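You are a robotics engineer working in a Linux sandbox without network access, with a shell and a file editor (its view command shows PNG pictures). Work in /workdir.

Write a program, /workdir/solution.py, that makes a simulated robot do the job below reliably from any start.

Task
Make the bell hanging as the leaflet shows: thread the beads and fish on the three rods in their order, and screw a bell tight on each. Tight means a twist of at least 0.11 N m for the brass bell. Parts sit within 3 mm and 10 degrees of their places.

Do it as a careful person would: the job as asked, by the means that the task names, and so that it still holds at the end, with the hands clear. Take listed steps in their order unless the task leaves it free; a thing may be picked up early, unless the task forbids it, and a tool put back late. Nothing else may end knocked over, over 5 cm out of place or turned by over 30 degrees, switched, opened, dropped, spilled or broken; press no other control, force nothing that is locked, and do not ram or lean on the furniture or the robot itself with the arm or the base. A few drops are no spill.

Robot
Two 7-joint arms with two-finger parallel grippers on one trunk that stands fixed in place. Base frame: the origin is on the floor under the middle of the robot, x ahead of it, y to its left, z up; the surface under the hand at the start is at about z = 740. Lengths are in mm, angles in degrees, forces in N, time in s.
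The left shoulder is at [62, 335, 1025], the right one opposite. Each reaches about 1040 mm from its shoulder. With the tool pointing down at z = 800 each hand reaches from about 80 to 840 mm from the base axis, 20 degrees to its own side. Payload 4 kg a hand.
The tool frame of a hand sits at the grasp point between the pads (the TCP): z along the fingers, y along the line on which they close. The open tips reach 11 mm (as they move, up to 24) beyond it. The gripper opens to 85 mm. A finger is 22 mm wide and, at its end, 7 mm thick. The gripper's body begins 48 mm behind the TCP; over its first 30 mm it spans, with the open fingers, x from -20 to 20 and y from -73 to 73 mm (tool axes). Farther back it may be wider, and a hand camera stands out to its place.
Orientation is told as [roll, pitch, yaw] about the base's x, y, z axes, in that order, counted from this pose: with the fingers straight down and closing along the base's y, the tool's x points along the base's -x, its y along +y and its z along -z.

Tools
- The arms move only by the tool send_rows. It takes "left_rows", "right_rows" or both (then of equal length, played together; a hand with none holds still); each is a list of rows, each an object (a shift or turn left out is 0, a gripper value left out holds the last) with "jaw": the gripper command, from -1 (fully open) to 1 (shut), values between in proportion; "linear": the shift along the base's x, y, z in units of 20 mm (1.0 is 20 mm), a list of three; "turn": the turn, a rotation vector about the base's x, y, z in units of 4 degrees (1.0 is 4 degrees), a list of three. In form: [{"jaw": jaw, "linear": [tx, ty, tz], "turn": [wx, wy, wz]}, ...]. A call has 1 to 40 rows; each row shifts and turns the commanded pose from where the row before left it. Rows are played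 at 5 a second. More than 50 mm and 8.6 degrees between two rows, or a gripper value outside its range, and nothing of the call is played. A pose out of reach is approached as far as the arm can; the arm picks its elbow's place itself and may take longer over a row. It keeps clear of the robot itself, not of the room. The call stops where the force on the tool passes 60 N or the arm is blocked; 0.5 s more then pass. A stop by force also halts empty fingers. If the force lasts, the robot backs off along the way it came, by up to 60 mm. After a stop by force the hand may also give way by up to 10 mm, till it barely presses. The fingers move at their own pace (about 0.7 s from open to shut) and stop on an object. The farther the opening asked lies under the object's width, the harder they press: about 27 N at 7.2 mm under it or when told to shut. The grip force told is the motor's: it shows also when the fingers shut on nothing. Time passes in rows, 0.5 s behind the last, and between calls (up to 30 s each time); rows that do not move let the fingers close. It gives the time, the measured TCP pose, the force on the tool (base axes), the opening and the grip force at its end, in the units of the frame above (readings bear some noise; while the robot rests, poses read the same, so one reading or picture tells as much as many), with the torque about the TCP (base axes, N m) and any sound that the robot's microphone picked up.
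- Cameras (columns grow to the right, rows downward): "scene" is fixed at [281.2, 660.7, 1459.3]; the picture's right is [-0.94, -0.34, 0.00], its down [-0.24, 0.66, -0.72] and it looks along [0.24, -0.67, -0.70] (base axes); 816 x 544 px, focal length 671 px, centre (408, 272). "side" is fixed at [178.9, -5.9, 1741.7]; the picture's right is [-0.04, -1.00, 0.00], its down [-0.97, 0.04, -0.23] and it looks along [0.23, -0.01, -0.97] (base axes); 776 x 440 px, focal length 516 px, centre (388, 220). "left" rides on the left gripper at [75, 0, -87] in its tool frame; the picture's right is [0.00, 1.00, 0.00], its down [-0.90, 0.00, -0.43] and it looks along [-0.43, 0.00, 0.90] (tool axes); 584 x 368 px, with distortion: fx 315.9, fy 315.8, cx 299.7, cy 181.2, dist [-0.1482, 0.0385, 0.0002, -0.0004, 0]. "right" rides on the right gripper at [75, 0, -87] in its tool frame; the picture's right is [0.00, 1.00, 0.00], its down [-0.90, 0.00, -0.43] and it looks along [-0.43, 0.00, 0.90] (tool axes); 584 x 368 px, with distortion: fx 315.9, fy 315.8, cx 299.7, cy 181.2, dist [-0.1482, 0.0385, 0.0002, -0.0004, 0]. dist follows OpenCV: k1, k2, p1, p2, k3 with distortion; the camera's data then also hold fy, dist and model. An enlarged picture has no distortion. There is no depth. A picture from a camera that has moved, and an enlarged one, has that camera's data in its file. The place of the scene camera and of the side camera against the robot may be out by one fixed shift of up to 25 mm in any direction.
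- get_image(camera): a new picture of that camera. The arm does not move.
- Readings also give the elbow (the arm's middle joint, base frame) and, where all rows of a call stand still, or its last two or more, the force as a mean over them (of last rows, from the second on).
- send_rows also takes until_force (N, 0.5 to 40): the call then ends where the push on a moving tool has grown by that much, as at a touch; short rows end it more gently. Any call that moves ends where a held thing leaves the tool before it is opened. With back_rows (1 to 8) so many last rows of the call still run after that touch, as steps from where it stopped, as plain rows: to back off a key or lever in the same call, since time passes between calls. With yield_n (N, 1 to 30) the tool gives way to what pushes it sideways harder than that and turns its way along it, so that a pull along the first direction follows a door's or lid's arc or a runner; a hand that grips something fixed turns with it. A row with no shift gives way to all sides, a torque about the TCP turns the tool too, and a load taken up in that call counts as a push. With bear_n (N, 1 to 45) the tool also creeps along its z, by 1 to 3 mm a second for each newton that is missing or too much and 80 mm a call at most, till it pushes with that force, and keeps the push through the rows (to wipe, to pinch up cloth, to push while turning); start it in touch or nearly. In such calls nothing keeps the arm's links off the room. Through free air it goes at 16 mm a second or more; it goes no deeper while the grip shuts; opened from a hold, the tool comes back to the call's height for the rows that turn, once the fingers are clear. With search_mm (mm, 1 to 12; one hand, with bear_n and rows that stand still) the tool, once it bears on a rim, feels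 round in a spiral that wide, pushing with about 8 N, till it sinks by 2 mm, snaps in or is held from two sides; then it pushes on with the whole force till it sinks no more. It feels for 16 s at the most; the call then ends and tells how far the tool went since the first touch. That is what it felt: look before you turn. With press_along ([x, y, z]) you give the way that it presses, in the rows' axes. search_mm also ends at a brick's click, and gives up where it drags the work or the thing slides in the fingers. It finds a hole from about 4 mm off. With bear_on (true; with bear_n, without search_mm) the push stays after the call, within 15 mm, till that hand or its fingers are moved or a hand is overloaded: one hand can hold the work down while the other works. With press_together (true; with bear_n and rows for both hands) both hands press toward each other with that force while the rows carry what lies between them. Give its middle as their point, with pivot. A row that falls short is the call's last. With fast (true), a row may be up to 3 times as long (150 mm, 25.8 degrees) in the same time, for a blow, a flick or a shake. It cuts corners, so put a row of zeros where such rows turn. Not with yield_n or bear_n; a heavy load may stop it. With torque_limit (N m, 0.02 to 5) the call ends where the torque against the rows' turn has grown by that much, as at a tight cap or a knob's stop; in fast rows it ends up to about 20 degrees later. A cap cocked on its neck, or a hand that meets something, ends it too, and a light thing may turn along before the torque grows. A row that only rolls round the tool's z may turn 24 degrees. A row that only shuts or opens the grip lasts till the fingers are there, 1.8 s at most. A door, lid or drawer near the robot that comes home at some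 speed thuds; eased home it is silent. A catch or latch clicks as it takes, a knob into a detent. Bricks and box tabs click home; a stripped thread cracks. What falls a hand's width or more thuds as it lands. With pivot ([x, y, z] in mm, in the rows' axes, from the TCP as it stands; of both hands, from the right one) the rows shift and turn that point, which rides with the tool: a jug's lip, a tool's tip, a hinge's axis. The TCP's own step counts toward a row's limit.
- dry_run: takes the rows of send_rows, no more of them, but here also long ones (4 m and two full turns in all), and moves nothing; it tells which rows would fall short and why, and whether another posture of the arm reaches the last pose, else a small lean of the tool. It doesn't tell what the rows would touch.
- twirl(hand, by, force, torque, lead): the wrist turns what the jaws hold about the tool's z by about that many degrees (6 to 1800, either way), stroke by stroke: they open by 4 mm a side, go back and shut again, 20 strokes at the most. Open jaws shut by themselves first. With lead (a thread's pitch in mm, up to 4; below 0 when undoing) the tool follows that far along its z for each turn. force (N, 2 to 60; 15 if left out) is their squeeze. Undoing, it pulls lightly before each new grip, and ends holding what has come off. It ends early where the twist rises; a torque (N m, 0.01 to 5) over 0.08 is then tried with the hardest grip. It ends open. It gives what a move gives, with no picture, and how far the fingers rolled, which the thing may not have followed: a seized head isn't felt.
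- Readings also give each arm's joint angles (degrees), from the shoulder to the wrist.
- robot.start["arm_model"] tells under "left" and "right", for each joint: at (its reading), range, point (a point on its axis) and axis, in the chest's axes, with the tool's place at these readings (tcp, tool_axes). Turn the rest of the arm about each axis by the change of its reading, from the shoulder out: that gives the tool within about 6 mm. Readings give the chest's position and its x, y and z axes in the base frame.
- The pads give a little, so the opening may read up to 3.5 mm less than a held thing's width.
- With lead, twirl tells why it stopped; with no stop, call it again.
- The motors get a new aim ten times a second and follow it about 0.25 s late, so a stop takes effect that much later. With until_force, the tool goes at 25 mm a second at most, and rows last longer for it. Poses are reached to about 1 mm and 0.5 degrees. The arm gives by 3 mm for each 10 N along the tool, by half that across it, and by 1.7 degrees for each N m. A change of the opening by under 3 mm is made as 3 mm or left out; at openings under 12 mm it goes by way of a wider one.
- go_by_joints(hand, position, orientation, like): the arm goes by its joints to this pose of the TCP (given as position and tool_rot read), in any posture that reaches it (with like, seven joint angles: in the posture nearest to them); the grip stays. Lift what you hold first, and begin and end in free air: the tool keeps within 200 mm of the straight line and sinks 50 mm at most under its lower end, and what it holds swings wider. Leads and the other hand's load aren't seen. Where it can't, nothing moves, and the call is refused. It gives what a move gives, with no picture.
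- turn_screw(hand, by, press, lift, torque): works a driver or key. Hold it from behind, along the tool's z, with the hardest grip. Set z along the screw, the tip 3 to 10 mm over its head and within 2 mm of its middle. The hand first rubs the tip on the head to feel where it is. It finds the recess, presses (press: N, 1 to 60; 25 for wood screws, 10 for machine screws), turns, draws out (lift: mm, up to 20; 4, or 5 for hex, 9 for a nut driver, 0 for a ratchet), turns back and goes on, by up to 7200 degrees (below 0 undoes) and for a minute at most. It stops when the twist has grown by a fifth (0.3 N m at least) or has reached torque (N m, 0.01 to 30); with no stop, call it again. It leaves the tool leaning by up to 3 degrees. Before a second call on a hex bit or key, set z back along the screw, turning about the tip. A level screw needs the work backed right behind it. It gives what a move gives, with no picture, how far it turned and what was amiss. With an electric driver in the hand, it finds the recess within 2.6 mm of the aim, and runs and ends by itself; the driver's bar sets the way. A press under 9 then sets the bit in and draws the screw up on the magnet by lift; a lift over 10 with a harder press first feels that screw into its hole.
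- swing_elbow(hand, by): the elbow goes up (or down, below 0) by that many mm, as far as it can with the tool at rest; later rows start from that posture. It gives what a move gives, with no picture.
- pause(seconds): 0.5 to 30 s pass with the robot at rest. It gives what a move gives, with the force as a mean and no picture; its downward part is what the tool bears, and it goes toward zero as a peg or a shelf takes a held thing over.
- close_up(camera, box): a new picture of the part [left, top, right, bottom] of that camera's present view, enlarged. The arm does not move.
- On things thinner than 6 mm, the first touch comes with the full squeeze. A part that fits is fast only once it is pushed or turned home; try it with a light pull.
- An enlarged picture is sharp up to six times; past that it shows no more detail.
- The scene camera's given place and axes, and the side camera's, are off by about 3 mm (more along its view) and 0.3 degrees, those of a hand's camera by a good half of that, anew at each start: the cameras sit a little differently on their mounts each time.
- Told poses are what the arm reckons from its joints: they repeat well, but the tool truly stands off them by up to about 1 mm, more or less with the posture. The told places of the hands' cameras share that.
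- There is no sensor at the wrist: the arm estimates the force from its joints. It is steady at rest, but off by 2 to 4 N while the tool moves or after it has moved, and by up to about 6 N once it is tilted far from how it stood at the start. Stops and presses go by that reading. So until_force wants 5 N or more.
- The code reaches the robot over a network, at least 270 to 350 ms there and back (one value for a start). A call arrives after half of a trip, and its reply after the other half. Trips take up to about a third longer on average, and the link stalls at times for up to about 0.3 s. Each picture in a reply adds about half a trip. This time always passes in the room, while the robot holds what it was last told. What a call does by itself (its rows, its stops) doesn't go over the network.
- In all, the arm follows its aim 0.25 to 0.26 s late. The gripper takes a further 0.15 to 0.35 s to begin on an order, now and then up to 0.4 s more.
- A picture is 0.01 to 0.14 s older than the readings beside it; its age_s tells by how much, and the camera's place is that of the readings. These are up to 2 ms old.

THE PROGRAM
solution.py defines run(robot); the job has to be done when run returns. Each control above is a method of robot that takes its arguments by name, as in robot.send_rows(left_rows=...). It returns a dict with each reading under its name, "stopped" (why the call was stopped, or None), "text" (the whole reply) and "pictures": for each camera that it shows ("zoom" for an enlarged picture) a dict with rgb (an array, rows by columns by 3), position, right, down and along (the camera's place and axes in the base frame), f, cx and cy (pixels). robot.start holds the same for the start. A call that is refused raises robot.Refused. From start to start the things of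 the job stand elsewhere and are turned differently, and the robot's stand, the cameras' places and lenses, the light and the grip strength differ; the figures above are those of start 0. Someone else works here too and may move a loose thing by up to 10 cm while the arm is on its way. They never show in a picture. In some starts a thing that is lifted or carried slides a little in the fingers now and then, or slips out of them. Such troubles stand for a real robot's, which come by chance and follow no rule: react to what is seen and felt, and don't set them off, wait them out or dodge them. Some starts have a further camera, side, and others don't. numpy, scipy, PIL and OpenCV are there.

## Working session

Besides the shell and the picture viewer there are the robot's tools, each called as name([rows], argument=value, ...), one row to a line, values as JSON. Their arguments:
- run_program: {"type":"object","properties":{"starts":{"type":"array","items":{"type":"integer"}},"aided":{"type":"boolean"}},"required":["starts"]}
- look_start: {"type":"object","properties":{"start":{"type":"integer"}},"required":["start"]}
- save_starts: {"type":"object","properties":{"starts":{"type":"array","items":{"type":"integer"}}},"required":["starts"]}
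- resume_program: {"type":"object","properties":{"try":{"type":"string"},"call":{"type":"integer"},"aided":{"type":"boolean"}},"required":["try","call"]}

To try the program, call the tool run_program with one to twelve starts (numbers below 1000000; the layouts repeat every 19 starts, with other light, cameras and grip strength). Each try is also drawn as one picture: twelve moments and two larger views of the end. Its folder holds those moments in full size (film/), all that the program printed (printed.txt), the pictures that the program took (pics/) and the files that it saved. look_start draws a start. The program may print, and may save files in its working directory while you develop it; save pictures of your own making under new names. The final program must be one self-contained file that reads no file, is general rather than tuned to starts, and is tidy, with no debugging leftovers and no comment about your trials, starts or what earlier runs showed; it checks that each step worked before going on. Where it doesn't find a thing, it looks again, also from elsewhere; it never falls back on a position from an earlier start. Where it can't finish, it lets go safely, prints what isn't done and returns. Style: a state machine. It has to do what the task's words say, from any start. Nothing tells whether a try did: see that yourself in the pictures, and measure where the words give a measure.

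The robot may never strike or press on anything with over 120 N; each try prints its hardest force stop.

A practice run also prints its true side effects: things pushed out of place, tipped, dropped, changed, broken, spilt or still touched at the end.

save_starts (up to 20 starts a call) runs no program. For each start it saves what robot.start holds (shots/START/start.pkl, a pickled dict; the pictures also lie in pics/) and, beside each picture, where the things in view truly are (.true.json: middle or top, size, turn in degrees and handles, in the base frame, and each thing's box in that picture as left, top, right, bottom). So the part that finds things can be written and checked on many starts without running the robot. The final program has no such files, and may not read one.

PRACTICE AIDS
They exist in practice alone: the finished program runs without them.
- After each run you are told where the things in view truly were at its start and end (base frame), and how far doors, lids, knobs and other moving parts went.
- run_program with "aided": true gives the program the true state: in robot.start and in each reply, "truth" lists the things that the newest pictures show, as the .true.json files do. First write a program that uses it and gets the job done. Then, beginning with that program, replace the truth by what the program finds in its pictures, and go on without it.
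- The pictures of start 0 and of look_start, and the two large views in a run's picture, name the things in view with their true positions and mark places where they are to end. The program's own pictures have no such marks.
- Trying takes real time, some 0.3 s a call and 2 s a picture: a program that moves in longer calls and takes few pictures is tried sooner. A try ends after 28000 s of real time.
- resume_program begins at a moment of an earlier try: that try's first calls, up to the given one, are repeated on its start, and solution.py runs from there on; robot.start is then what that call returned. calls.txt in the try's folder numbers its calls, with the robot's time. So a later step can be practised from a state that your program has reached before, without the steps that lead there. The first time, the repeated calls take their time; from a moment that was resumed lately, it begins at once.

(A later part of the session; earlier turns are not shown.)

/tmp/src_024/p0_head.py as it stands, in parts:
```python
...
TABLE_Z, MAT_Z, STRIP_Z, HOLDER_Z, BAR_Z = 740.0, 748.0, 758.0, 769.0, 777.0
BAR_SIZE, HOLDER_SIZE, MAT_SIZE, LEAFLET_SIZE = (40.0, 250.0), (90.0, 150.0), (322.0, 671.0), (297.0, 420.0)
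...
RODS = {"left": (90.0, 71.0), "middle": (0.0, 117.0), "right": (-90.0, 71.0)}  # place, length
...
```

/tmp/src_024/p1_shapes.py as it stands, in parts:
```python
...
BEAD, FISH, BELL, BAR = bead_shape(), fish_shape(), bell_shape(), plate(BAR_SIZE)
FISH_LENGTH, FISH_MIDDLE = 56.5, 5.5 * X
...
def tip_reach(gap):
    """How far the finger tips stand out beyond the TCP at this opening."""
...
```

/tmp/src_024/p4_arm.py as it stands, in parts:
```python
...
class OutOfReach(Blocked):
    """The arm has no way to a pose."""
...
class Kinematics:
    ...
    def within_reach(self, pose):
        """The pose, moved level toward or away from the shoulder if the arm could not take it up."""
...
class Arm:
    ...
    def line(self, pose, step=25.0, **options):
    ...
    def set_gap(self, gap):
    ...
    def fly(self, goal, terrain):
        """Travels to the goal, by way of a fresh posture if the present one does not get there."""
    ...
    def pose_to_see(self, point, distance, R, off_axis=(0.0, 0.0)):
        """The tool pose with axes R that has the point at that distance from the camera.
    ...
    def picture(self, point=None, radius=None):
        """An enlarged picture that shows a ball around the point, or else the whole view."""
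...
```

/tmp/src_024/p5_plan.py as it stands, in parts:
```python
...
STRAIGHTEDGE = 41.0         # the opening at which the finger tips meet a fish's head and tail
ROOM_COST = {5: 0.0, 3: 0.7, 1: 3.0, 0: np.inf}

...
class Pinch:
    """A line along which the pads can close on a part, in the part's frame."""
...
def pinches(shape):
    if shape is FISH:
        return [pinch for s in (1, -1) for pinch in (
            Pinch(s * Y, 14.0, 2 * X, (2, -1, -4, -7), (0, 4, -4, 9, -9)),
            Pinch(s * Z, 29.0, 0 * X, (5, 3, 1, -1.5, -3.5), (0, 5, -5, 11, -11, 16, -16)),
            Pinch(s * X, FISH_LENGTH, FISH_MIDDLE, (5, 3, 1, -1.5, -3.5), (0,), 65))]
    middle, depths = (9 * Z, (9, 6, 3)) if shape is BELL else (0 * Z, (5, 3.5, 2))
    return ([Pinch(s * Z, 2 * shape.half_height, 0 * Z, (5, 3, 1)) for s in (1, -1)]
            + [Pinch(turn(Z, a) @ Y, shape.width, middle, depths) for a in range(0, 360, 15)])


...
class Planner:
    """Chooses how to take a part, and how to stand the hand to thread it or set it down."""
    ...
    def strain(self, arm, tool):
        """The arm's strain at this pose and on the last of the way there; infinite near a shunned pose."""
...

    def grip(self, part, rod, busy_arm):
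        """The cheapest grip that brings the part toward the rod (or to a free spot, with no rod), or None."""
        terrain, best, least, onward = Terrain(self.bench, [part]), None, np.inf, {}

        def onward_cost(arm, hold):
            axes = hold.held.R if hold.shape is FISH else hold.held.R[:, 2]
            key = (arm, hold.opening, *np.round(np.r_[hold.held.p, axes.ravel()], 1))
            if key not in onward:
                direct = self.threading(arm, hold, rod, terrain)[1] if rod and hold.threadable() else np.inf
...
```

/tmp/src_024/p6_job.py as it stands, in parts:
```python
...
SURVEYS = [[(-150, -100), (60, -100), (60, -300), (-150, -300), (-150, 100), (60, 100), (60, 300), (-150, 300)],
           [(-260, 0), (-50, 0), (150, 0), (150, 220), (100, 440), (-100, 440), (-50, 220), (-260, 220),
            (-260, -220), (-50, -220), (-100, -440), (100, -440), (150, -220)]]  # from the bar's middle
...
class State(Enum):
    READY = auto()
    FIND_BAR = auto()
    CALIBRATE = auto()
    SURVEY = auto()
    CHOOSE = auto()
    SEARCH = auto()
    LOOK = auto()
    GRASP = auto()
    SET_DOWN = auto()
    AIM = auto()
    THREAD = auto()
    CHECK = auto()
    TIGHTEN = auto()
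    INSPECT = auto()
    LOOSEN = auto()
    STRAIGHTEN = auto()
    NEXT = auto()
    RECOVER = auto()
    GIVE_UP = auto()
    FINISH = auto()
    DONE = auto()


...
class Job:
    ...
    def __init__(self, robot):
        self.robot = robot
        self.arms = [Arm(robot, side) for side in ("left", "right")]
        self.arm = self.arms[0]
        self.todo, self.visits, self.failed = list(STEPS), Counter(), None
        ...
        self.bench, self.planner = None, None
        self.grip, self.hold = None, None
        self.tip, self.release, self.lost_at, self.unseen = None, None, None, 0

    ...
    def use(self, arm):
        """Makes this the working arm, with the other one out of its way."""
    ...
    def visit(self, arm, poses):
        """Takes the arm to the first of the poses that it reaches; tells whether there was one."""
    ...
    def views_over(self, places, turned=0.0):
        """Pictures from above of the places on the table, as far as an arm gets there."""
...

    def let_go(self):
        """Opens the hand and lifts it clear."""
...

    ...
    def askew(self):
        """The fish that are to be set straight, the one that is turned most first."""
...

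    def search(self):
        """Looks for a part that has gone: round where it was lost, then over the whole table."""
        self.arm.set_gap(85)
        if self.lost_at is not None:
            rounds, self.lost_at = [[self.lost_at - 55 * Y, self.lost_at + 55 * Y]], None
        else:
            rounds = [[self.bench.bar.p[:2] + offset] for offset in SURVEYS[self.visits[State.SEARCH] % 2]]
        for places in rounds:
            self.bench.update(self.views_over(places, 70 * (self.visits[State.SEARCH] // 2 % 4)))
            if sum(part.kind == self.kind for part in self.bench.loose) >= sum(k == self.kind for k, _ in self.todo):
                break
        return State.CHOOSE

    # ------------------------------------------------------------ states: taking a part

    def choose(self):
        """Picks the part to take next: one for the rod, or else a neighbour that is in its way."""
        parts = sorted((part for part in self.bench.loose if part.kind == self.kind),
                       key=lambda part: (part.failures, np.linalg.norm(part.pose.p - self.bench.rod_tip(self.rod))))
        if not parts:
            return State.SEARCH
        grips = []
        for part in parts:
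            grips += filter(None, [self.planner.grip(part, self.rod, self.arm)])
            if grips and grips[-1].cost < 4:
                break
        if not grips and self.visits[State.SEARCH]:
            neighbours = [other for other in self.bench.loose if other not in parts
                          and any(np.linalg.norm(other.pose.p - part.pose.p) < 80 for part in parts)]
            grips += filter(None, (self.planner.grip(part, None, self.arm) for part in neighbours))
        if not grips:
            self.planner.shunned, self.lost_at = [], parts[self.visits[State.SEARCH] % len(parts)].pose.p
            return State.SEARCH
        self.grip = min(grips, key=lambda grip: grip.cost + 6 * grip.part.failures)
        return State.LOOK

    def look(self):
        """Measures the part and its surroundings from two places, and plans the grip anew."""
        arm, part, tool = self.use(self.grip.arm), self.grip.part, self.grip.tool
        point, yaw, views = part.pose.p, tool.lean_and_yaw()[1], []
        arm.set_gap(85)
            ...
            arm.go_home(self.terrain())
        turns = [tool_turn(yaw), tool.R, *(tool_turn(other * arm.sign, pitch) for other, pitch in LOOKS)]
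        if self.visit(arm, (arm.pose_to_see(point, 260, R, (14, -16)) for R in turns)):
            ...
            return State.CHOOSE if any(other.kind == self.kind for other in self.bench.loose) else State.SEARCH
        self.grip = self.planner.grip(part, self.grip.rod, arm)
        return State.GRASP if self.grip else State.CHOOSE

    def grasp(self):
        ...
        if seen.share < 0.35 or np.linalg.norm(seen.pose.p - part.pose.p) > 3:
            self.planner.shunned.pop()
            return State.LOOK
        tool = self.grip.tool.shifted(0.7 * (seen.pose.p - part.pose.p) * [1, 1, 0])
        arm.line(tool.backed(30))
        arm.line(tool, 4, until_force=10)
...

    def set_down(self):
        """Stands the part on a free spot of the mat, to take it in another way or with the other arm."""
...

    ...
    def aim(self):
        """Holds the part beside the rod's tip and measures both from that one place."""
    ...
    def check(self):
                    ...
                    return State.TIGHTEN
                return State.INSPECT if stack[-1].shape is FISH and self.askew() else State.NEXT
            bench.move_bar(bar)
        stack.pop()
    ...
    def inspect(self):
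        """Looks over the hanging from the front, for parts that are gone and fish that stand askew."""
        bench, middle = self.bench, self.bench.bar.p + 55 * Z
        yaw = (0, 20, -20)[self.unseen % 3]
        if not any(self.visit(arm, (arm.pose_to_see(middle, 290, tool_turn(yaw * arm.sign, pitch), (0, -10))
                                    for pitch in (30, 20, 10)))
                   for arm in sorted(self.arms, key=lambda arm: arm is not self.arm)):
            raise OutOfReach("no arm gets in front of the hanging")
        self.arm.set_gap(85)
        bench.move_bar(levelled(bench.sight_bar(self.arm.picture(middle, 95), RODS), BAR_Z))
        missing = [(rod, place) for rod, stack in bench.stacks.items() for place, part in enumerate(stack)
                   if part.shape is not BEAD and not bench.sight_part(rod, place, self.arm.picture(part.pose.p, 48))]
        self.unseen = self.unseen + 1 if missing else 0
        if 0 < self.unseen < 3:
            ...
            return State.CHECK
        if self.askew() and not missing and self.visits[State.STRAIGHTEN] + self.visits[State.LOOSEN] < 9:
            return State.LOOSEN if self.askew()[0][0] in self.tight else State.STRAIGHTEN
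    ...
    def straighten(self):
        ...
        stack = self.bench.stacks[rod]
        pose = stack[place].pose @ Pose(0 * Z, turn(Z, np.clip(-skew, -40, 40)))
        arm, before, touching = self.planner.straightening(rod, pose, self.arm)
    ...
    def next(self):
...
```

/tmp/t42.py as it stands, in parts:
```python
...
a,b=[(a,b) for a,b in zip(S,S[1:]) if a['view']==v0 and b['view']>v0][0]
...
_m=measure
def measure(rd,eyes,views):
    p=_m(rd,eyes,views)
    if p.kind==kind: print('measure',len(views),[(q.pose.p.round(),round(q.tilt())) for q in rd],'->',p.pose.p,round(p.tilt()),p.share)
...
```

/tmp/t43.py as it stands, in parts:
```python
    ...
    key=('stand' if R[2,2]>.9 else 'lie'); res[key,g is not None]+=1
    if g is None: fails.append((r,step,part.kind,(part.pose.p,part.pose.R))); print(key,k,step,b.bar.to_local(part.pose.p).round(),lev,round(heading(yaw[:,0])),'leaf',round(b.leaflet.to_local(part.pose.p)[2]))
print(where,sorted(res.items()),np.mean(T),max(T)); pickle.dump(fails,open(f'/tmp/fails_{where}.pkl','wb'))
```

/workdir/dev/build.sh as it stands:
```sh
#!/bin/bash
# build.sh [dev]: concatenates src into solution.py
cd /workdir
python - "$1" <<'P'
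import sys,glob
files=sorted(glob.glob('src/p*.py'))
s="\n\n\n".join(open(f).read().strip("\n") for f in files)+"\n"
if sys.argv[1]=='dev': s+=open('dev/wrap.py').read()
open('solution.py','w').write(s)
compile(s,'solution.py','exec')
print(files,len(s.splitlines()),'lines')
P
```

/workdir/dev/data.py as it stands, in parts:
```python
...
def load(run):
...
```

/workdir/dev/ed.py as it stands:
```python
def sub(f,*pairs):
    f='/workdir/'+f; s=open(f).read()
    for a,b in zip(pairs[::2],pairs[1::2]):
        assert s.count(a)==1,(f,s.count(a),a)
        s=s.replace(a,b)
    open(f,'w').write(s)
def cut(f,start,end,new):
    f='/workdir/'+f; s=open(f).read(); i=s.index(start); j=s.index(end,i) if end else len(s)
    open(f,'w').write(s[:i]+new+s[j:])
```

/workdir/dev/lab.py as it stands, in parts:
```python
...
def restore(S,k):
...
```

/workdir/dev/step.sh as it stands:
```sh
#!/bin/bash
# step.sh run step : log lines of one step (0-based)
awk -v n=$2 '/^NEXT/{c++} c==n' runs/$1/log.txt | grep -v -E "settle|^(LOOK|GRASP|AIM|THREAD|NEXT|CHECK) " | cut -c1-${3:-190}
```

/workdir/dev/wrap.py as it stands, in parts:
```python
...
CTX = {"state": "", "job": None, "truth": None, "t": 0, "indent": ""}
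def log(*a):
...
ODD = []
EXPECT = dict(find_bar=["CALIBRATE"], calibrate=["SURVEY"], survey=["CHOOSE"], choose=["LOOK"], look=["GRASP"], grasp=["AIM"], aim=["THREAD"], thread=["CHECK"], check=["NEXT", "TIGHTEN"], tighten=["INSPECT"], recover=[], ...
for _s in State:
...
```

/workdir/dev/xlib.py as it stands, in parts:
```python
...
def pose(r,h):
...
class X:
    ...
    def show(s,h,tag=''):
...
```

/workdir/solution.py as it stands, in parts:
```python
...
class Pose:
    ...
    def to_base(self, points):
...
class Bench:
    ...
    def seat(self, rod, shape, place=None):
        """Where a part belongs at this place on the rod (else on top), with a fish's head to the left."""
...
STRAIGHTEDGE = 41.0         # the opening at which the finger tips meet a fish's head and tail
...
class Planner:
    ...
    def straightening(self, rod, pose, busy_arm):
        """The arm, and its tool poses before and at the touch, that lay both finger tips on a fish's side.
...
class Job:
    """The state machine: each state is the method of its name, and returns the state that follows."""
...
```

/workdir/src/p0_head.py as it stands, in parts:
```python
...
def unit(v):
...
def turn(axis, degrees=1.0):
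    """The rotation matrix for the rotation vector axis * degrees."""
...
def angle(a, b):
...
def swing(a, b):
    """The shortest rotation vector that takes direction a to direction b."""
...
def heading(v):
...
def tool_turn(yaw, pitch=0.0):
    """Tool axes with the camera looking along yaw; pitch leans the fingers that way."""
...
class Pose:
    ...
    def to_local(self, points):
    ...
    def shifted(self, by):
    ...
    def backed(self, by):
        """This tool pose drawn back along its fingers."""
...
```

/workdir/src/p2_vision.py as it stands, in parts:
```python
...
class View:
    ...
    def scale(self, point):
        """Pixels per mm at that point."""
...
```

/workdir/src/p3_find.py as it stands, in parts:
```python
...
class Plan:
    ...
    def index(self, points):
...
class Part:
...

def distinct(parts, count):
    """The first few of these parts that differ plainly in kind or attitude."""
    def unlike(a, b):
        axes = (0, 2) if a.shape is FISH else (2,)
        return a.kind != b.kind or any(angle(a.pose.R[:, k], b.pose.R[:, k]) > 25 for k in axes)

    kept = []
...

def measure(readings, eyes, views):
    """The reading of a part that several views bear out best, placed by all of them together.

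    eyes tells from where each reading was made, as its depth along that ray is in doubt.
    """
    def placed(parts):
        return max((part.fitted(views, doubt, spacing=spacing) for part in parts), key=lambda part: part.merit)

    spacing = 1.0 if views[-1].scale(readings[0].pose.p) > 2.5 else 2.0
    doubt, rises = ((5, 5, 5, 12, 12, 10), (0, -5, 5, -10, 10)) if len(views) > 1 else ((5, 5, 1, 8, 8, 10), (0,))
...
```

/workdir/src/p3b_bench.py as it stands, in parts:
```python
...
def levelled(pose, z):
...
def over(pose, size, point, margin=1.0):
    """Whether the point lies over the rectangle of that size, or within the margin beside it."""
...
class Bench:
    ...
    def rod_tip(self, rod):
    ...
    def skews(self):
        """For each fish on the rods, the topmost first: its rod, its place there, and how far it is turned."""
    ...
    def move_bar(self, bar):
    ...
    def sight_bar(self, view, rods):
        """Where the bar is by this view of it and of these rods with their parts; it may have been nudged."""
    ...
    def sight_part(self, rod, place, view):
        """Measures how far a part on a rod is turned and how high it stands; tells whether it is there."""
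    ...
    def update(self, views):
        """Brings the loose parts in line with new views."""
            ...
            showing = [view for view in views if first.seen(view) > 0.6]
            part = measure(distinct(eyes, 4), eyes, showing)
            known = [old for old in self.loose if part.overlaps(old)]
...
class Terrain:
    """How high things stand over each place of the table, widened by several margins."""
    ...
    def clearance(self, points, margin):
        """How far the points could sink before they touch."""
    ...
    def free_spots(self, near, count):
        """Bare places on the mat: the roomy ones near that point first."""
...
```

```bash
cd /workdir; cat > /tmp/e5.py <<'E'
exec(open('/workdir/dev/ed.py').read())
sub('src/p5_plan.py',
'''            Pinch(s * X, FISH_LENGTH, FISH_MIDDLE, (5, 3, 1, -1.5, -3.5), (0,), 65))]''',
'''            Pinch(s * X, FISH_LENGTH, FISH_MIDDLE, (5, 3, 1, -1.5, -3.5), (0,), 65),
            Pinch(s * X, FISH_LENGTH, FISH_MIDDLE, (14, 12), (0,)))]''',
'''    def grip(self, part, rod, busy_arm):''','''    def pushing(self, part, busy_arm):
        """The arm, and its tool poses from and to which the shut fingers push the part into the open, or None."""
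        with_part, terrain, points = Terrain(self.bench), Terrain(self.bench, [part]), part.points()
        spots, options = np.array(terrain.free_spots(part.pose.p, 8)), []
        ways = [turn(Z, yaw) @ X for yaw in range(0, 360, 15)]
        for way, yaw, lean in product(ways, range(0, 360, 90), (0, 25, 50)):
            if min(terrain.clearance(points + along * way, 1) for along in range(8, PUSH, 6)) < -3:
                continue
            R = turn(np.cross(way, Z), lean) @ tool_turn(heading(way) + yaw)
            starts = (Pose(part.pose.p - back * way, R).backed(tip_reach(0)) for back in range(15, 55, 4))
            start = next((tool for tool in starts if with_part.room(tool, 0, 0)), None)
            room = start and min(*(with_part.room(start.backed(back), 0, 0) for back in (15, 35)),
                                 *(terrain.room(start.shifted(along * way), 0, 0) for along in range(0, PUSH + 1, 10)))
            if room:
                left = np.linalg.norm(spots - part.pose.p - PUSH * way, axis=1).min()
                options.append((ROOM_COST[room] + lean / 25 + left / 10, start, start.shifted(PUSH * way)))
        for _, start, end in sorted(options, key=lambda option: option[0]):
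            for arm in sorted(self.arms, key=lambda arm: arm is not busy_arm):
                if max(self.strain(arm, start), arm.joints.strain(end)) < 3:
                    return arm, start, end
        return None

    def grip(self, part, rod, busy_arm):''',
'''ROOM_COST = {''','''PUSH = 50                   # how far a part that can't be gripped is pushed
ROOM_COST = {''')
E
python /tmp/e5.py
python - <<'E'
s=open('/tmp/t43.py').read()
s=s.replace("    if g is None: fails","    if g is None: t0=time.time(); n=pl.pushing(part,arms[0]); print('   push',n and (round(heading(n[2].p-n[1].p)),round(angle(n[1].R[:,2],-Z))),f'{time.time()-t0:.1f}s',end=' ')\n    if g is None: fails")
open('/tmp/t43.py','w').write(s)
E
(python /tmp/t43.py 1 60 bar > /tmp/o1.txt 2>&1; python /tmp/t43.py 3 60 any >> /tmp/o1.txt 2>&1) & python /tmp/t43.py 2 100 near; wait; cat /tmp/o1.txt
```

```text
   push None 0.5s lie 66 5 [-53. -97. -22.] 748.0 168 leaf 231
   push None 1.1s lie 77 9 [ 62.  64. -22.] 748.0 80 leaf 121
   push None 0.9s stand 66 3 [ -52. -146.  -14.] 748.0 -156 leaf 232
   push None 0.8s lie 58 3 [ 75. -70. -22.] 748.0 -30 leaf 112
   push (135, 0) 0.6s lie 66 4 [-69. -78. -22.] 748.0 110 leaf 245
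near [(('lie', False), 4), (('lie', True), 48), (('stand', False), 1), (('stand', True), 47)] 1.0958828353881835 3.518232583999634
   push (-30, 0) 1.1s stand 48 5 [ 12. -67.  14.] 777.0 145 leaf 148
   push (-165, 0) 0.8s stand 64 9 [ -8. -53.  14.] 777.0 -161 leaf 213
   push (0, 0) 1.1s stand 78 5 [ 12. -50.  14.] 777.0 -166 leaf 198
   push (0, 0) 0.8s stand 54 9 [  4. -48.  14.] 777.0 -162 leaf 196
   push (30, 0) 1.4s lie 58 3 [ 9. 58.  7.] 777.0 -12 leaf 182
   push (165, 0) 0.7s stand 61 9 [ 9. 35. 14.] 777.0 -17 leaf 201
   push None 1.2s stand 64 4 [ -10. -106.   14.] 777.0 142 leaf 221
   push None 1.0s stand 77 4 [-4. 43. 14.] 777.0 143 leaf 195
   push None 0.9s stand 78 9 [-12. -61.  14.] 777.0 -146 leaf 219
   push None 0.6s stand 54 9 [ -2. -43.  14.] 777.0 180 leaf 200
   push None 0.9s stand 64 9 [-11. -42.  14.] 777.0 150 leaf 215
bar [(('lie', False), 1), (('lie', True), 15), (('stand', False), 10), (('stand', True), 34)] 1.1206778486569722 2.702726364135742
   push (-90, 0) 1.1s stand 48 9 [ 34. -22.   6.] 769.0 -82 leaf 132
   push (60, 25) 0.7s stand 77 4 [104.  -1. -14.] 748.0 -156 leaf 87
   push (-105, 0) 0.8s stand 48 4 [193. 245. -22.] 740.0 -95 leaf 20
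   push None 0.8s stand 64 3 [ -85. -274.   -4.] 758.0 57 leaf 297
any [(('lie', True), 32), (('stand', False), 4), (('stand', True), 24)] 1.1616825064023335 3.7697248458862305
```

```bash
cd /workdir; cat > /tmp/e6.py <<'E'
exec(open('/workdir/dev/ed.py').read())
cut('src/p5_plan.py','    def pushing(self, part, busy_arm):','    def grip(self, part, rod','''    def pushing(self, part, busy_arm):
        """The arm, and its tool poses from and to which the shut fingers push the part into the open, or None."""
        def jam(shift):
            points = part.points() + shift
            return np.mean(points[:, 2] + 3 < terrain.bare[terrain.plan.index(points)])

        with_part, terrain, steps = Terrain(self.bench), Terrain(self.bench, [part]), range(0, PUSH + 1, 10)
        spots = np.array(terrain.free_spots(part.pose.p, 8))
        ways = sorted((turn(Z, yaw) for yaw in range(0, 360, 15)),
                      key=lambda way: np.linalg.norm(spots - part.pose.p - PUSH * way[:, 0], axis=1).min())
        ways = [way for way in ways if max(jam(along * way[:, 0]) for along in steps) < jam(0) + 0.03]
        for way, lean, yaw, side in product(ways, (0 * X, -Y, X, -X, -1.7 * Y), range(0, 360, 90), (0, 6, -6)):
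            R = way @ turn(lean, 30) @ tool_turn(yaw)
            starts = (Pose(part.pose.p + way @ [-back, side, 0], R).backed(tip_reach(0)) for back in range(16, 60, 6))
            start = next((tool for tool in starts if with_part.room(tool, 0, 0) >= 3), None)
            if start and all(with_part.room(start.backed(back), 0, 0) for back in (15, 35)):
                path = [start.shifted(along * way[:, 0]) for along in steps]
                for arm in sorted(self.arms, key=lambda arm: arm is not busy_arm):
                    if (all(terrain.room(tool, 0, 0) for tool in path)
                            and self.strain(arm, start) + arm.joints.strain(path[-1]) < 4):
                        return arm, start, path[-1]
        return None

''')
E
python /tmp/e6.py
cat > /tmp/t44.py <<'E'
exec(open('/workdir/dev/lab.py').read())
for w in('bar','near','any'):
  for r,step,kind,(p,R) in pickle.load(open(f'/tmp/fails_{w}.pkl','rb')):
    k=int(r.split('start')[1]); S=pickle.load(open(r+'/snaps.pkl','rb'))
    s=next(s for s in S if s['state']=='choose' and 14-len(s['todo'])==step); b,arms=restore(s,k); rod=s['todo'][0][1]
    b.loose.remove(next(q for q in b.loose if q.kind==kind)); part=Part(kind,Pose(p,R)); b.loose.append(part); pl=Planner(b,arms)
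    t0=time.time(); n=pl.pushing(part,arms[0]); dt=time.time()-t0
    g=None
    if n:
        d=n[2].p-n[1].p; part.pose=part.pose.shifted(d*0.85)
        if w=='bar' and abs(b.bar.to_local(part.pose.p)[0])>25: part.pose=part.pose.shifted(-8*Z)
        g=pl.grip(part,rod,arms[0])
    print(w,k,step,b.bar.to_local(p).round(),round(heading(R[:,0])),'push',n and (round(heading(d)),swing(-Z,n[1].R[:,2]).round()),f'{dt:.1f}s','then',g and round(g.cost))
E
python /tmp/t44.py
```

```text
bar 48 5 [ 12. -67.  14.] 145 push (-30, array([ 0., -0.,  0.])) 0.8s then 2
bar 64 9 [ -8. -53.  14.] -161 push (-165, array([ 0., -0.,  0.])) 0.6s then 0
bar 78 5 [ 12. -50.  14.] -166 push (-15, array([ 0., -0.,  0.])) 1.0s then 0
bar 54 9 [  4. -48.  14.] -162 push (0, array([ 0., -0.,  0.])) 1.0s then 1
bar 58 3 [ 9. 58.  7.] -12 push (0, array([ 0., -0.,  0.])) 0.5s then 28
bar 61 9 [ 9. 35. 14.] -17 push (15, array([ 0., -0.,  0.])) 0.5s then 0
bar 64 4 [ -10. -106.   14.] 142 push (-165, array([29.,  8., -0.])) 1.0s then 2
bar 77 4 [-4. 43. 14.] 143 push (-30, array([ 0., -0.,  0.])) 1.5s then None
bar 78 9 [-12. -61.  14.] -146 push (-165, array([ 0., -0.,  0.])) 0.5s then 1
bar 54 9 [ -2. -43.  14.] 180 push (180, array([ 0., -0.,  0.])) 0.4s then 0
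bar 64 9 [-11. -42.  14.] 150 push (180, array([ 0., -0.,  0.])) 0.4s then 3
near 66 5 [-53. -97. -22.] 168 push None 1.1s then None
near 77 9 [ 62.  64. -22.] 80 push (-90, array([-30.,   0.,   0.])) 2.6s then None
near 66 3 [ -52. -146.  -14.] -156 push None 1.4s then None
near 58 3 [ 75. -70. -22.] -30 push (75, array([29., -8.,  0.])) 2.2s then None
near 66 4 [-69. -78. -22.] 110 push None 1.7s then None
any 48 9 [ 34. -22.   6.] -82 push (-75, array([ 0., -0.,  0.])) 0.6s then 5
any 77 4 [104.  -1. -14.] -156 push (75, array([29., -8.,  0.])) 1.2s then 14
any 48 4 [193. 245. -22.] -95 push (90, array([ -0., -30.,   0.])) 2.0s then 3
any 64 3 [ -85. -274.   -4.] 57 push (75, array([ 0., -0.,  0.])) 0.5s then 2
```

```bash
cd /workdir; cat > /tmp/e7.py <<'E'
exec(open('/workdir/dev/ed.py').read())
f='src/p6_job.py'
sub(f,'    GRASP = auto()\n','    GRASP = auto()\n    PUSH_FREE = auto()\n',
'''        self.grip, self.hold = None, None
''','''        self.grip, self.hold, self.stuck = None, None, None
''',
'''    def let_go(self):''','''    def look_over(self):
        """Measures the hanging from the front; returns the fish and bells (rod, place) that did not show."""
        bench, middle = self.bench, self.bench.bar.p + 55 * Z
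        yaw = (0, 20, -20)[self.unseen % 3]
        if not any(self.visit(arm, (arm.pose_to_see(middle, 290, tool_turn(yaw * arm.sign, pitch), (0, -10))
                                    for pitch in (30, 20, 10)))
                   for arm in sorted(self.arms, key=lambda arm: arm is not self.arm)):
            raise OutOfReach("no arm gets in front of the hanging")
        self.arm.set_gap(85)
        bench.move_bar(levelled(bench.sight_bar(self.arm.picture(middle, 95), RODS), BAR_Z))
        return [(rod, place) for rod, stack in bench.stacks.items() for place, part in enumerate(stack)
                if part.shape is not BEAD and not bench.sight_part(rod, place, self.arm.picture(part.pose.p, 48))]

    def let_go(self):''')
cut(f,'    def search(self):','    def look(self):','''    def search(self):
        """Looks for a part that has gone: round where it was lost, then over the whole table."""
        bench, visit, lost_at, self.lost_at = self.bench, self.visits[State.SEARCH], self.lost_at, None
        self.arm.set_gap(85)
        if lost_at is None:
            rounds = [[bench.bar.p[:2] + offset] for offset in SURVEYS[visit % 2]]
        else:
            rounds = [[lost_at - 55 * Y, lost_at + 55 * Y]]
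            if bench.skews() and over(bench.bar, BAR_SIZE, lost_at, 50):     # it may have struck the work
                self.look_over()
        for places in rounds:
            bench.update(self.views_over(places, 70 * (visit // 2 % 4)))
            if sum(part.kind == self.kind for part in bench.loose) >= sum(kind == self.kind for kind, _ in self.todo):
                return State.CHOOSE
        return State.SEARCH if visit < 3 else State.CHOOSE

    # ------------------------------------------------------------ states: taking a part

    def choose(self):
        """Picks the part to take next: one for the rod, or else a neighbour that is in its way."""
        bench = self.bench
        parts = sorted((part for part in bench.loose if part.kind == self.kind),
                       key=lambda part: (part.failures, np.linalg.norm(part.pose.p - bench.rod_tip(self.rod))))
        parts = [part for part in parts if part.pose.p[2] > BAR_Z and over(bench.bar, BAR_SIZE, part.pose.p, 15)
                 and part.failures < 6] or parts       # one that has fallen on the bar goes first
        if not parts:
            return State.SEARCH
        grips = []
        for part in parts:
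            grips += filter(None, [self.planner.grip(part, self.rod, self.arm)])
            if grips and grips[-1].cost < 4:
                break
        if not grips and self.visits[State.SEARCH]:
            neighbours = [other for other in bench.loose if other not in parts
                          and any(np.linalg.norm(other.pose.p - part.pose.p) < 80 for part in parts)]
            grips += filter(None, (self.planner.grip(part, None, self.arm) for part in neighbours))
        if not grips:
            self.stuck = parts[self.visits[State.SEARCH] % len(parts)]
            self.planner.shunned, self.lost_at = [], self.stuck.pose.p
            return State.PUSH_FREE if self.visits[State.SEARCH] else State.SEARCH
        self.grip = min(grips, key=lambda grip: grip.cost + 6 * grip.part.failures)
        return State.LOOK

''')
sub(f,
'''        turns = [tool_turn(yaw), tool.R,''','''        turns = [tool_turn(yaw + (0, 50, -50)[part.failures % 3]), tool.R,''',
'''        self.grip = self.planner.grip(part, self.grip.rod, arm)
        return State.GRASP if self.grip else State.CHOOSE
''','''        if part.failures % 4 == 3:
            self.stuck = part
            return State.PUSH_FREE
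        self.grip = self.planner.grip(part, self.grip.rod, arm)
        return State.GRASP if self.grip else State.CHOOSE
''',
'''            self.planner.shunned.pop()
            return State.LOOK
''','''            self.planner.shunned.pop()
            part.failures += 1
            return State.LOOK
''',
'''    def set_down(self):''','''    def push_free(self):
        """Pushes a part that the hand does not get hold of a little way into the open."""
        part, self.lost_at = self.stuck, self.stuck.pose.p
        part.failures += 1
        push = self.planner.pushing(part, self.arm)
        if push:
            arm, start, end = push
            self.use(arm).set_gap(0)
            arm.fly(start.backed(35), self.terrain())
            if not arm.line(start, 4, until_force=10):
                arm.line(end, 3, until_force=8)
                self.lost_at = part.pose.p + arm.pose.p - start.p
            arm.line(arm.aim.shifted(4 * unit(start.p - end.p)))
            arm.line(arm.joints.within_reach(arm.aim.backed(70)), 10)
        return State.SEARCH

    def set_down(self):''',
'''                return State.INSPECT if stack[-1].shape is FISH and self.askew() else State.NEXT
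''','''                return State.INSPECT if self.askew() else State.NEXT
''')
cut(f,'''        bench, middle = self.bench, self.bench.bar.p + 55 * Z
        yaw = (0, 20, -20)[self.unseen % 3]
        if not any(self.visit(arm, (arm.pose_to_see(middle, 290, tool_turn(yaw * arm.sign, pitch), (0, -10))
                                    for pitch in (30, 20, 10)))
                   for arm in sorted(self.arms, key=lambda arm: arm is not self.arm)):
            raise OutOfReach("no arm gets in front of the hanging")
        self.arm.set_gap(85)
        bench.move_bar(levelled(bench.sight_bar(self.arm.picture(middle, 95), RODS), BAR_Z))
        missing =''','        self.unseen = self.unseen + 1','''        bench, missing = self.bench, self.look_over()
''')
sub(f,'self.visits[State.STRAIGHTEN] + self.visits[State.LOOSEN] < 9','self.visits[State.STRAIGHTEN] + self.visits[State.LOOSEN] < 12',
'np.clip(-skew, -40, 40)','np.clip(-skew, -20, 20)')
E
python /tmp/e7.py; grep -n "def inspect" -A16 src/p6_job.py; cat dev/hook_skew.py
```

```text
474:    def inspect(self):
475-        """Looks over the hanging from the front, for parts that are gone and fish that stand askew."""
476-        bench, missing = self.bench, self.look_over()
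477-        self.unseen = self.unseen + 1 if missing else 0
478-        if 0 < self.unseen < 3:
479-            return State.INSPECT
480-        if self.kind == "bell" and (self.rod, len(bench.stacks[self.rod]) - 1) in missing and self.rod in self.slack():
481-            return State.CHECK
482-        if self.askew() and not missing and self.visits[State.STRAIGHTEN] + self.visits[State.LOOSEN] < 12:
483-            return State.LOOSEN if self.askew()[0][0] in self.tight else State.STRAIGHTEN
484-        return State.TIGHTEN if self.slack() else State.NEXT
485-
486-    def loosen(self):
487-        """Eases the bell that clamps a fish askew."""
488-        rod = self.askew()[0][0]
489-        self.tight.remove(rod)
490-        self.twirl_bell(rod, -100, 1)

# ---- test hook: knocks fish askew, free and under a bell
def truth_now(tag):
    r = CTX["job"].arm.reply
    T = [(t["name"][:3], int(t["yaw"] + 90), t["tilt"] % 180) for t in r.get("truth", []) if t["name"].split()[-1] in ("fish", "bar") and t["centre"][2] > 790]
    log("    TRUTH", tag, T)
def knock(s, rod, place, d):
    CTX["state"] = "hook"
    try:
        arm, before, touching = s.planner.straightening(rod, s.bench.seat(rod, FISH, place) @ Pose(0 * Z, turn(Z, d)), s.arm)
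        s.use(arm).set_gap(STRAIGHTEDGE); arm.fly(before, s.terrain()); F = arm.reading("ft_force")
        st = arm.line(touching.shifted(-1.5 * unit(touching.p - before.p)), 2, until_force=6); log("    hook", rod, place, d, arm.side, bool(st), arm.pose.p - touching.p, arm.reading("ft_force") - F)
        arm.line(before, 8); truth_now("hook")
    except Blocked as e: log("    hook failed", e)
_check = Job.check
def _check2(s):
    r = _check(s); step = 14 - len(s.todo); sg = 1 if int(s.bench.bar.p[0] / 50 + .5) % 2 else -1
    if r is State.SEARCH or CTX.get(("done", step)): return r
    CTX["done", step] = True
    if step == 4: knock(s, "middle", 1, 18 * sg); return State.INSPECT
    if step == 5: knock(s, "right", 1, -22 * sg); return State.INSPECT
    if step == 11: knock(s, "left", 1, -17 * sg)
    if step == 13: knock(s, "middle", 3 if sg > 0 else 1, 17)
    return r
Job.check = _check2
_st = Job.straighten
def _st2(s):
    log("    askew", s.askew()); r = _st(s); truth_now("straightened"); return r
Job.straighten = _st2
_tw = Arm.twirl
def _tw2(s, *a):
    r = _tw(s, *a)
    if r or a[0] < 0: truth_now("twirl")
    return r
Arm.twirl = _tw2
```

```bash
cd /workdir; cat > dev/hook_drop.py <<'E'

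# ---- test hook: lets each fish fall twice near its rod, turns two fish far; ends after the last fish
_aim = Job.aim
def _aim2(s):
    r = _aim(s); step = 14 - len(s.todo)
    if r is State.THREAD and CTX.get(("done", step), 0) < 2 and s.hold.shape is FISH:
        n = CTX["done", step] = CTX.get(("done", step), 0) + 1
        rng = np.random.default_rng(10 * step + n + int(s.bench.bar.p[0] + 7 * s.bench.bar.p[1] + 1e4))
        goal = Pose(s.arm.aim.p + np.r_[rng.uniform(-28, 28), rng.uniform(-30, 30), 10], turn(Z, rng.uniform(-30, 30)) @ s.arm.aim.R)
        s.visit(s.arm, [goal])
        try: s.arm.set_gap(s.hold.opening + 10)
        except Dropped: pass
        s.robot.pause(seconds=1.5)
        log("    HOOK DROP at", s.arm.pose.to_base(s.hold.held.p) - s.bench.bar.p, "bar", s.bench.bar.p)
        s.visits.clear()
        raise Dropped
    return r
Job.aim = _aim2
def truth_now(tag):
    r = CTX["job"].arm.reply
    T = [(t["name"][:3], int(t["yaw"] + 90), t["tilt"] % 180) for t in r.get("truth", []) if t["name"].split()[-1] in ("fish", "bar") and t["centre"][2] > 790]
    log("    TRUTH", tag, T)
def knock(s, rod, place, ds):
    CTX["state"] = "hook"
    try:
      for d in ds:
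        pose = s.bench.seat(rod, FISH, place) @ Pose(0 * Z, turn(Z, d))
        arm, before, touching = s.planner.straightening(rod, pose, s.arm)
        s.use(arm).set_gap(STRAIGHTEDGE); arm.fly(before, s.terrain())
        st = arm.line(touching, 2, until_force=6); log("    hook", rod, place, d, arm.side, bool(st))
        arm.line(before, 8); truth_now("hook"); s.bench.stacks[rod][place].pose = pose
    except Blocked as e: log("    hook failed", e)
_next = Job.next
def _next2(s):
    step = 14 - len(s.todo); sg = 1 if int(s.bench.bar.p[0] / 50 + s.bench.bar.p[1] / 50 + .5) % 2 else -1
    if step == 9 and not CTX.get("knocked"):
        CTX["knocked"] = True; s.visits.clear()
        knock(s, *(("middle", 1) if sg > 0 else ("right", 1)), [20 * sg, 40 * sg, 60 * sg, 75 * sg]); return State.INSPECT
    r = _next(s)
    return State.FINISH if step == 9 else r
Job.next = _next2
_st = Job.straighten
def _st2(s):
    log("    askew", s.askew()); r = _st(s); truth_now("straightened"); return r
Job.straighten = _st2
Job.report = lambda s: print("left", len(s.todo))
E
sed -i 's/EXPECT = dict(/EXPECT = dict(push_free=[], /' dev/wrap.py; dev/build.sh dev; cat dev/hook_drop.py >> solution.py; (python /tmp/t41.py /workdir/src '020_start9[13]' > /tmp/o1.txt 2>&1 &) ; python /tmp/t41.py /workdir/src '020_start8[59]' > /tmp/o2.txt 2>&1; sleep 15; cat /tmp/o1.txt /tmp/o2.txt | grep -E "BAD|MISS|GHOST|Error" | cut -c1-200; cat /tmp/o1.txt /tmp/o2.txt | wc -l
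```

```text
['src/p0_head.py', 'src/p1_shapes.py', 'src/p2_vision.py', 'src/p3_find.py', 'src/p3b_bench.py', 'src/p4_arm.py', 'src/p5_plan.py', 'src/p6_job.py'] 2230 lines
0_start93 3 look v41-44 BAD e3.5/1 z762 t0 sh0.74   1.3s
0_start93 4 look v48-51 BAD e3.3/0 z762 t0 sh0.82   1.5s
0_start93 9 look v92-95 BAD e2.8/0 z772 t0 sh0.82   0.7s
0_start93 10 look v99-102 BAD e3.2/1 z756 t0 sh0.74   1.3s
0_start93 13 look v142-145 BAD e2.5/0 z763 t64 sh0.69   1.1s
0_start85 13 look v131-134 BAD e9.5/9 z768 t0 sh0.45   0.9s
64
```

```bash
cd /workdir; python /tmp/t41.py /tmp/src_024 '020_start85' 2>&1 | tail -4 | cut -c1-200;  dev/step.sh 020_start85 13 200 | head -20; python /tmp/t42.py runs/020_start85 131 bell
```

```text
0_start85 11 look v104-107 e1.5/1 z768 t0 sh0.84   1.3s
0_start85 12 look v117-120 e0.6/0 z778 t0 sh0.63   1.3s
0_start85 13 look v131-134 BAD e9.5/9 z768 t0 sh0.45   0.8s
0_start85 13 look v135-138 e0.4/1 z768 t0 sh0.67   0.8s
CHOOSE #559 t=1187 ('bell', 'middle')
    bell [ 294.3 -329.6  764.3] tilt 1 yaw 9 sh 0.53  -> right middle cost 3.4 lean 19 yaw -171 slant 20 w 33+11 cpu 2.4
    bell [ 293.2 -332.9  759.9] tilt 9 yaw 3 sh 0.44 | true d=[-1.8 -4.9 -8.1] yaw 164.0 tilt 0 -> right middle cost 2.6 lean 22 yaw -178 slant 20 w 33+11 cpu 3.1
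    fit v134 bell [ 293.1 -331.8  759.9] tilt 9 yaw 3 sh 0.13 moved [-0.1  1.1  0. ] | true d=[-1.9 -3.8 -8.1] yaw 164.0 tilt 0
    !! grasp -> LOOK
    bell [ 294.7 -327.7  768.2] tilt 1 yaw -2 sh 0.67 | true d=[-0.3  0.3  0.2] yaw 164.0 tilt 0 -> right middle cost 2.5 lean 19 yaw 178 slant 20 w 33+11 cpu 2.7
    fit v138 bell [ 294.2 -327.6  768. ] tilt 0 yaw -2 sh 0.77 moved [-0.5  0.2 -0.2] | true d=[-0.8  0.4  0. ] yaw 164.0 tilt 0
    hold v140 gap 32.4 held [ 3.9 -0.1 23.7] d [ 0.8 -0.1  0.6] dturn [-0.4 -0.3  0.1] slant 20 sh 0.85 | true d=[-0.  -0.2  1.3] yaw 157.0 tilt 1
    rod middle [450.4  10.6 893.8] d [ 0.4  0.  -0.2]
    descent ok depth 3.9 lat(tool) [-0.   0.3] F [ 0.7 -1.   1.7]
    fit v141 bell [449.4  10.4 909.3] tilt 0 yaw -86 sh 0.82 moved [-0.1 -0.2  0.3] | true d=[-0.6  0.4  0.3] yaw 157.0 tilt 0
TIGHTEN #602 t=1262 
    stop twirl #610 None [449.9  10.  923.2] [  0.3   0.3 129.8] -82.4 [ 1.  -1.9  0.5] {'fingers rolled': 500.0, 'strokes': 4} 
    stop twirl #611 None [450.5  10.5 922.3] [  1.    0.4 170.1] -47.6 [ 0.9 -0.3 -0.3] {'fingers rolled': 500.0, 'strokes': 5} 
    stop twirl #612 the twist at the wrist rose to the torque asked for [449.8  10.8 922.1] [  0.8   1.  117.7] -93.1 [ 0.5  0.2 -0.6] {'fingers rolled': 463.0, 'strokes': 5} 
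INSPECT #614 t=1408 
    fit v143 green fish [449.6  95.6 808.4] tilt 0 yaw -91 sh 0.61 moved [ 0.   0.2 -0.1] | true d=[0.6 0.6 0.4] yaw -90.0 tilt 0
    fit v144 bell [449.6 101.1 860.1] tilt 1 yaw -92 sh 0.74 moved [-0.  -0.1  0.1] | true d=[-0.4  0.1  0.1] yaw -133.0 tilt 0
    fit v145 orange fish [449.8   5.5 808.8] tilt 0 yaw -90 sh 0.60 moved [-0.1  0.   0.3] | true d=[-0.2 -0.5  0.8] yaw -90.0 tilt 0
    fit v146 blue fish [450.6   5.8 854.2] tilt 1 yaw -90 sh 0.63 moved [ 0.7  0.4 -0.3] | true d=[ 0.6 -0.2  0.2] yaw -90.0 tilt 0
known [('bell', array([ 294.26, -329.64,  764.27]), 1, np.float64(0.5262113941074293), 1)]
 view [(array([ 290., -332.,  756.]), 6, np.float64(0.54), 111), (array([ 289., -335.,  761.]), 160, np.float64(0.93), 74)]
 view [(array([ 292., -333.,  759.]), 9, np.float64(0.7), 175)]
 view [(array([ 295., -328.,  768.]), 0, np.float64(0.71), 160)]
measure 3 [(array([ 292., -333.,  759.]), 9), (array([ 289., -335.,  761.]), 160)] -> [ 293.27 -333.    760.06] 9 0.4493396720975911
```

View /workdir/view/a.png

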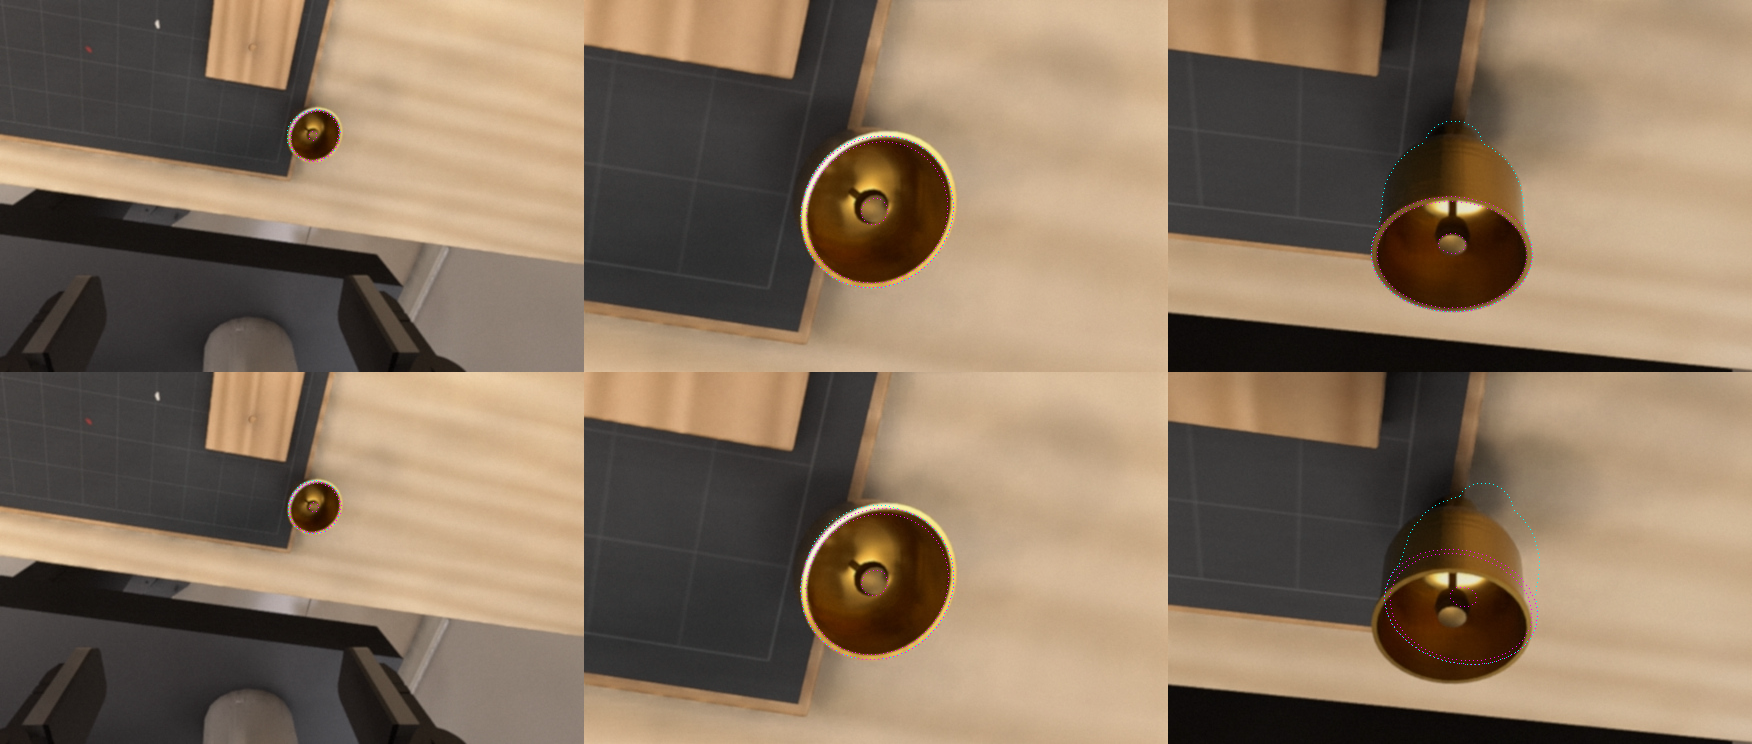

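```bash
cd /workdir; cat > /tmp/e8.py <<'E'
exec(open('/workdir/dev/ed.py').read())
sub('src/p3_find.py','''def distinct(parts, count):
    """The first few of these parts that differ plainly in kind or attitude."""
    def unlike(a, b):
        axes = (0, 2) if a.shape is FISH else (2,)
        return a.kind != b.kind or any(angle(a.pose.R[:, k], b.pose.R[:, k]) > 25 for k in axes)
''','''def distinct(parts, count, apart=np.inf):
    """The first few of these parts that differ plainly in kind or attitude, or lie that far apart."""
    def unlike(a, b):
        axes = (0, 2) if a.shape is FISH else (2,)
        return (a.kind != b.kind or np.linalg.norm(a.pose.p - b.pose.p) > apart
                or any(angle(a.pose.R[:, k], b.pose.R[:, k]) > 25 for k in axes))
''','''def measure(readings, eyes, views):
    """The reading of a part that several views bear out best, placed by all of them together.

    eyes tells from where each reading was made, as its depth along that ray is in doubt.
    """
''','''def measure(eyes, views):
    """The reading of a part that several views bear out best, placed by all of them together.

    eyes tells for each reading from where it was made, as its depth along that ray is in doubt.
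    """
''','''    spacing = 1.0 if views[-1].scale(readings''','''    readings = distinct(sorted(eyes, key=lambda part: -part.merit), 5, 5.0)
    spacing = 1.0 if views[-1].scale(readings''')
sub('src/p3b_bench.py','measure(distinct(eyes, 4), eyes, showing)','measure(eyes, showing)')
E
python /tmp/e8.py; sed -i 's/def measure(rd,eyes,views)/def measure(eyes,views)/; s/p=_m(rd,eyes,views)/p=_m(eyes,views); rd=list(eyes)/' /tmp/t42.py
(python /tmp/t41.py /workdir/src '020_start9*' > /tmp/o1.txt 2>&1; python /tmp/t41.py /workdir/src '019_start6*' >> /tmp/o1.txt 2>&1) & python /tmp/t41.py /workdir/src '020_start8[589]' > /tmp/o2.txt 2>&1;  python /tmp/t41.py /workdir/src '019_start7*' >> /tmp/o2.txt 2>&1; python /tmp/t41.py /workdir/src '024_start100' fish >> /tmp/o2.txt; wait; cat /tmp/o1.txt /tmp/o2.txt | grep -E "BAD|MISS|GHOST|Error" | cut -c1-200; cat /tmp/o1.txt /tmp/o2.txt | wc -l
```

```text
0_start93 3 look v41-44 BAD e3.5/1 z762 t0 sh0.74   1.6s
0_start93 4 look v48-51 BAD e3.3/0 z762 t0 sh0.82   1.5s
0_start93 9 look v92-95 BAD e2.8/0 z772 t0 sh0.82   0.8s
0_start93 10 look v99-102 BAD e3.2/1 z756 t0 sh0.74   1.5s
0_start93 13 look v142-145 BAD e2.5/0 z763 t64 sh0.69   1.3s
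9_start63 5 look v64-67 BAD e2.5/1 z762 t0 sh0.73   1.6s
9_start63 9 search v100-102 BAD e2.9/4 z747 t90 sh0.76   0.7s
9_start64 4 look v64-67 BAD e2.6/0 z762 t0 sh0.79   2.3s
9_start68 4 look v48-51 BAD e2.6/1 z762 t0 sh0.82   3.3s
0_start88 3 look v48-51 BAD e3.5/1 z762 t0 sh0.76   2.0s
9_start71 3 search v45-47 BAD e3.1/0 z762 t0 sh0.60 | e1.1/1 z747 t90 sh0.71   1.3s
9_start71 13 look v205-208 BAD e3.3/5 z768 t0 sh0.55   1.8s
9_start77 0 look v20-23 BAD e2.7/0 z756 t0 sh0.78   3.2s
9_start77 4 look v48-51 BAD e2.6/1 z772 t0 sh0.75   2.3s
9_start77 10 look v107-110 BAD e3.0/0 z756 t0 sh0.79   1.3s
_start100 4 search v80-81 BAD e9.7/10 z765 t71 sh0.74   1.1s
_start100 9 look v206-209 BAD e2.6/0 z762 t180 sh0.77   1.5s
258
```

```bash
cd /workdir; dev/build.sh dev; cat dev/hook_drop.py >> solution.py; python -c "compile(open('solution.py').read(),'s','exec')"; rm -rf /tmp/src_025; cp -r src /tmp/src_025
```

```text
['src/p0_head.py', 'src/p1_shapes.py', 'src/p2_vision.py', 'src/p3_find.py', 'src/p3b_bench.py', 'src/p4_arm.py', 'src/p5_plan.py', 'src/p6_job.py'] 2232 lines
```

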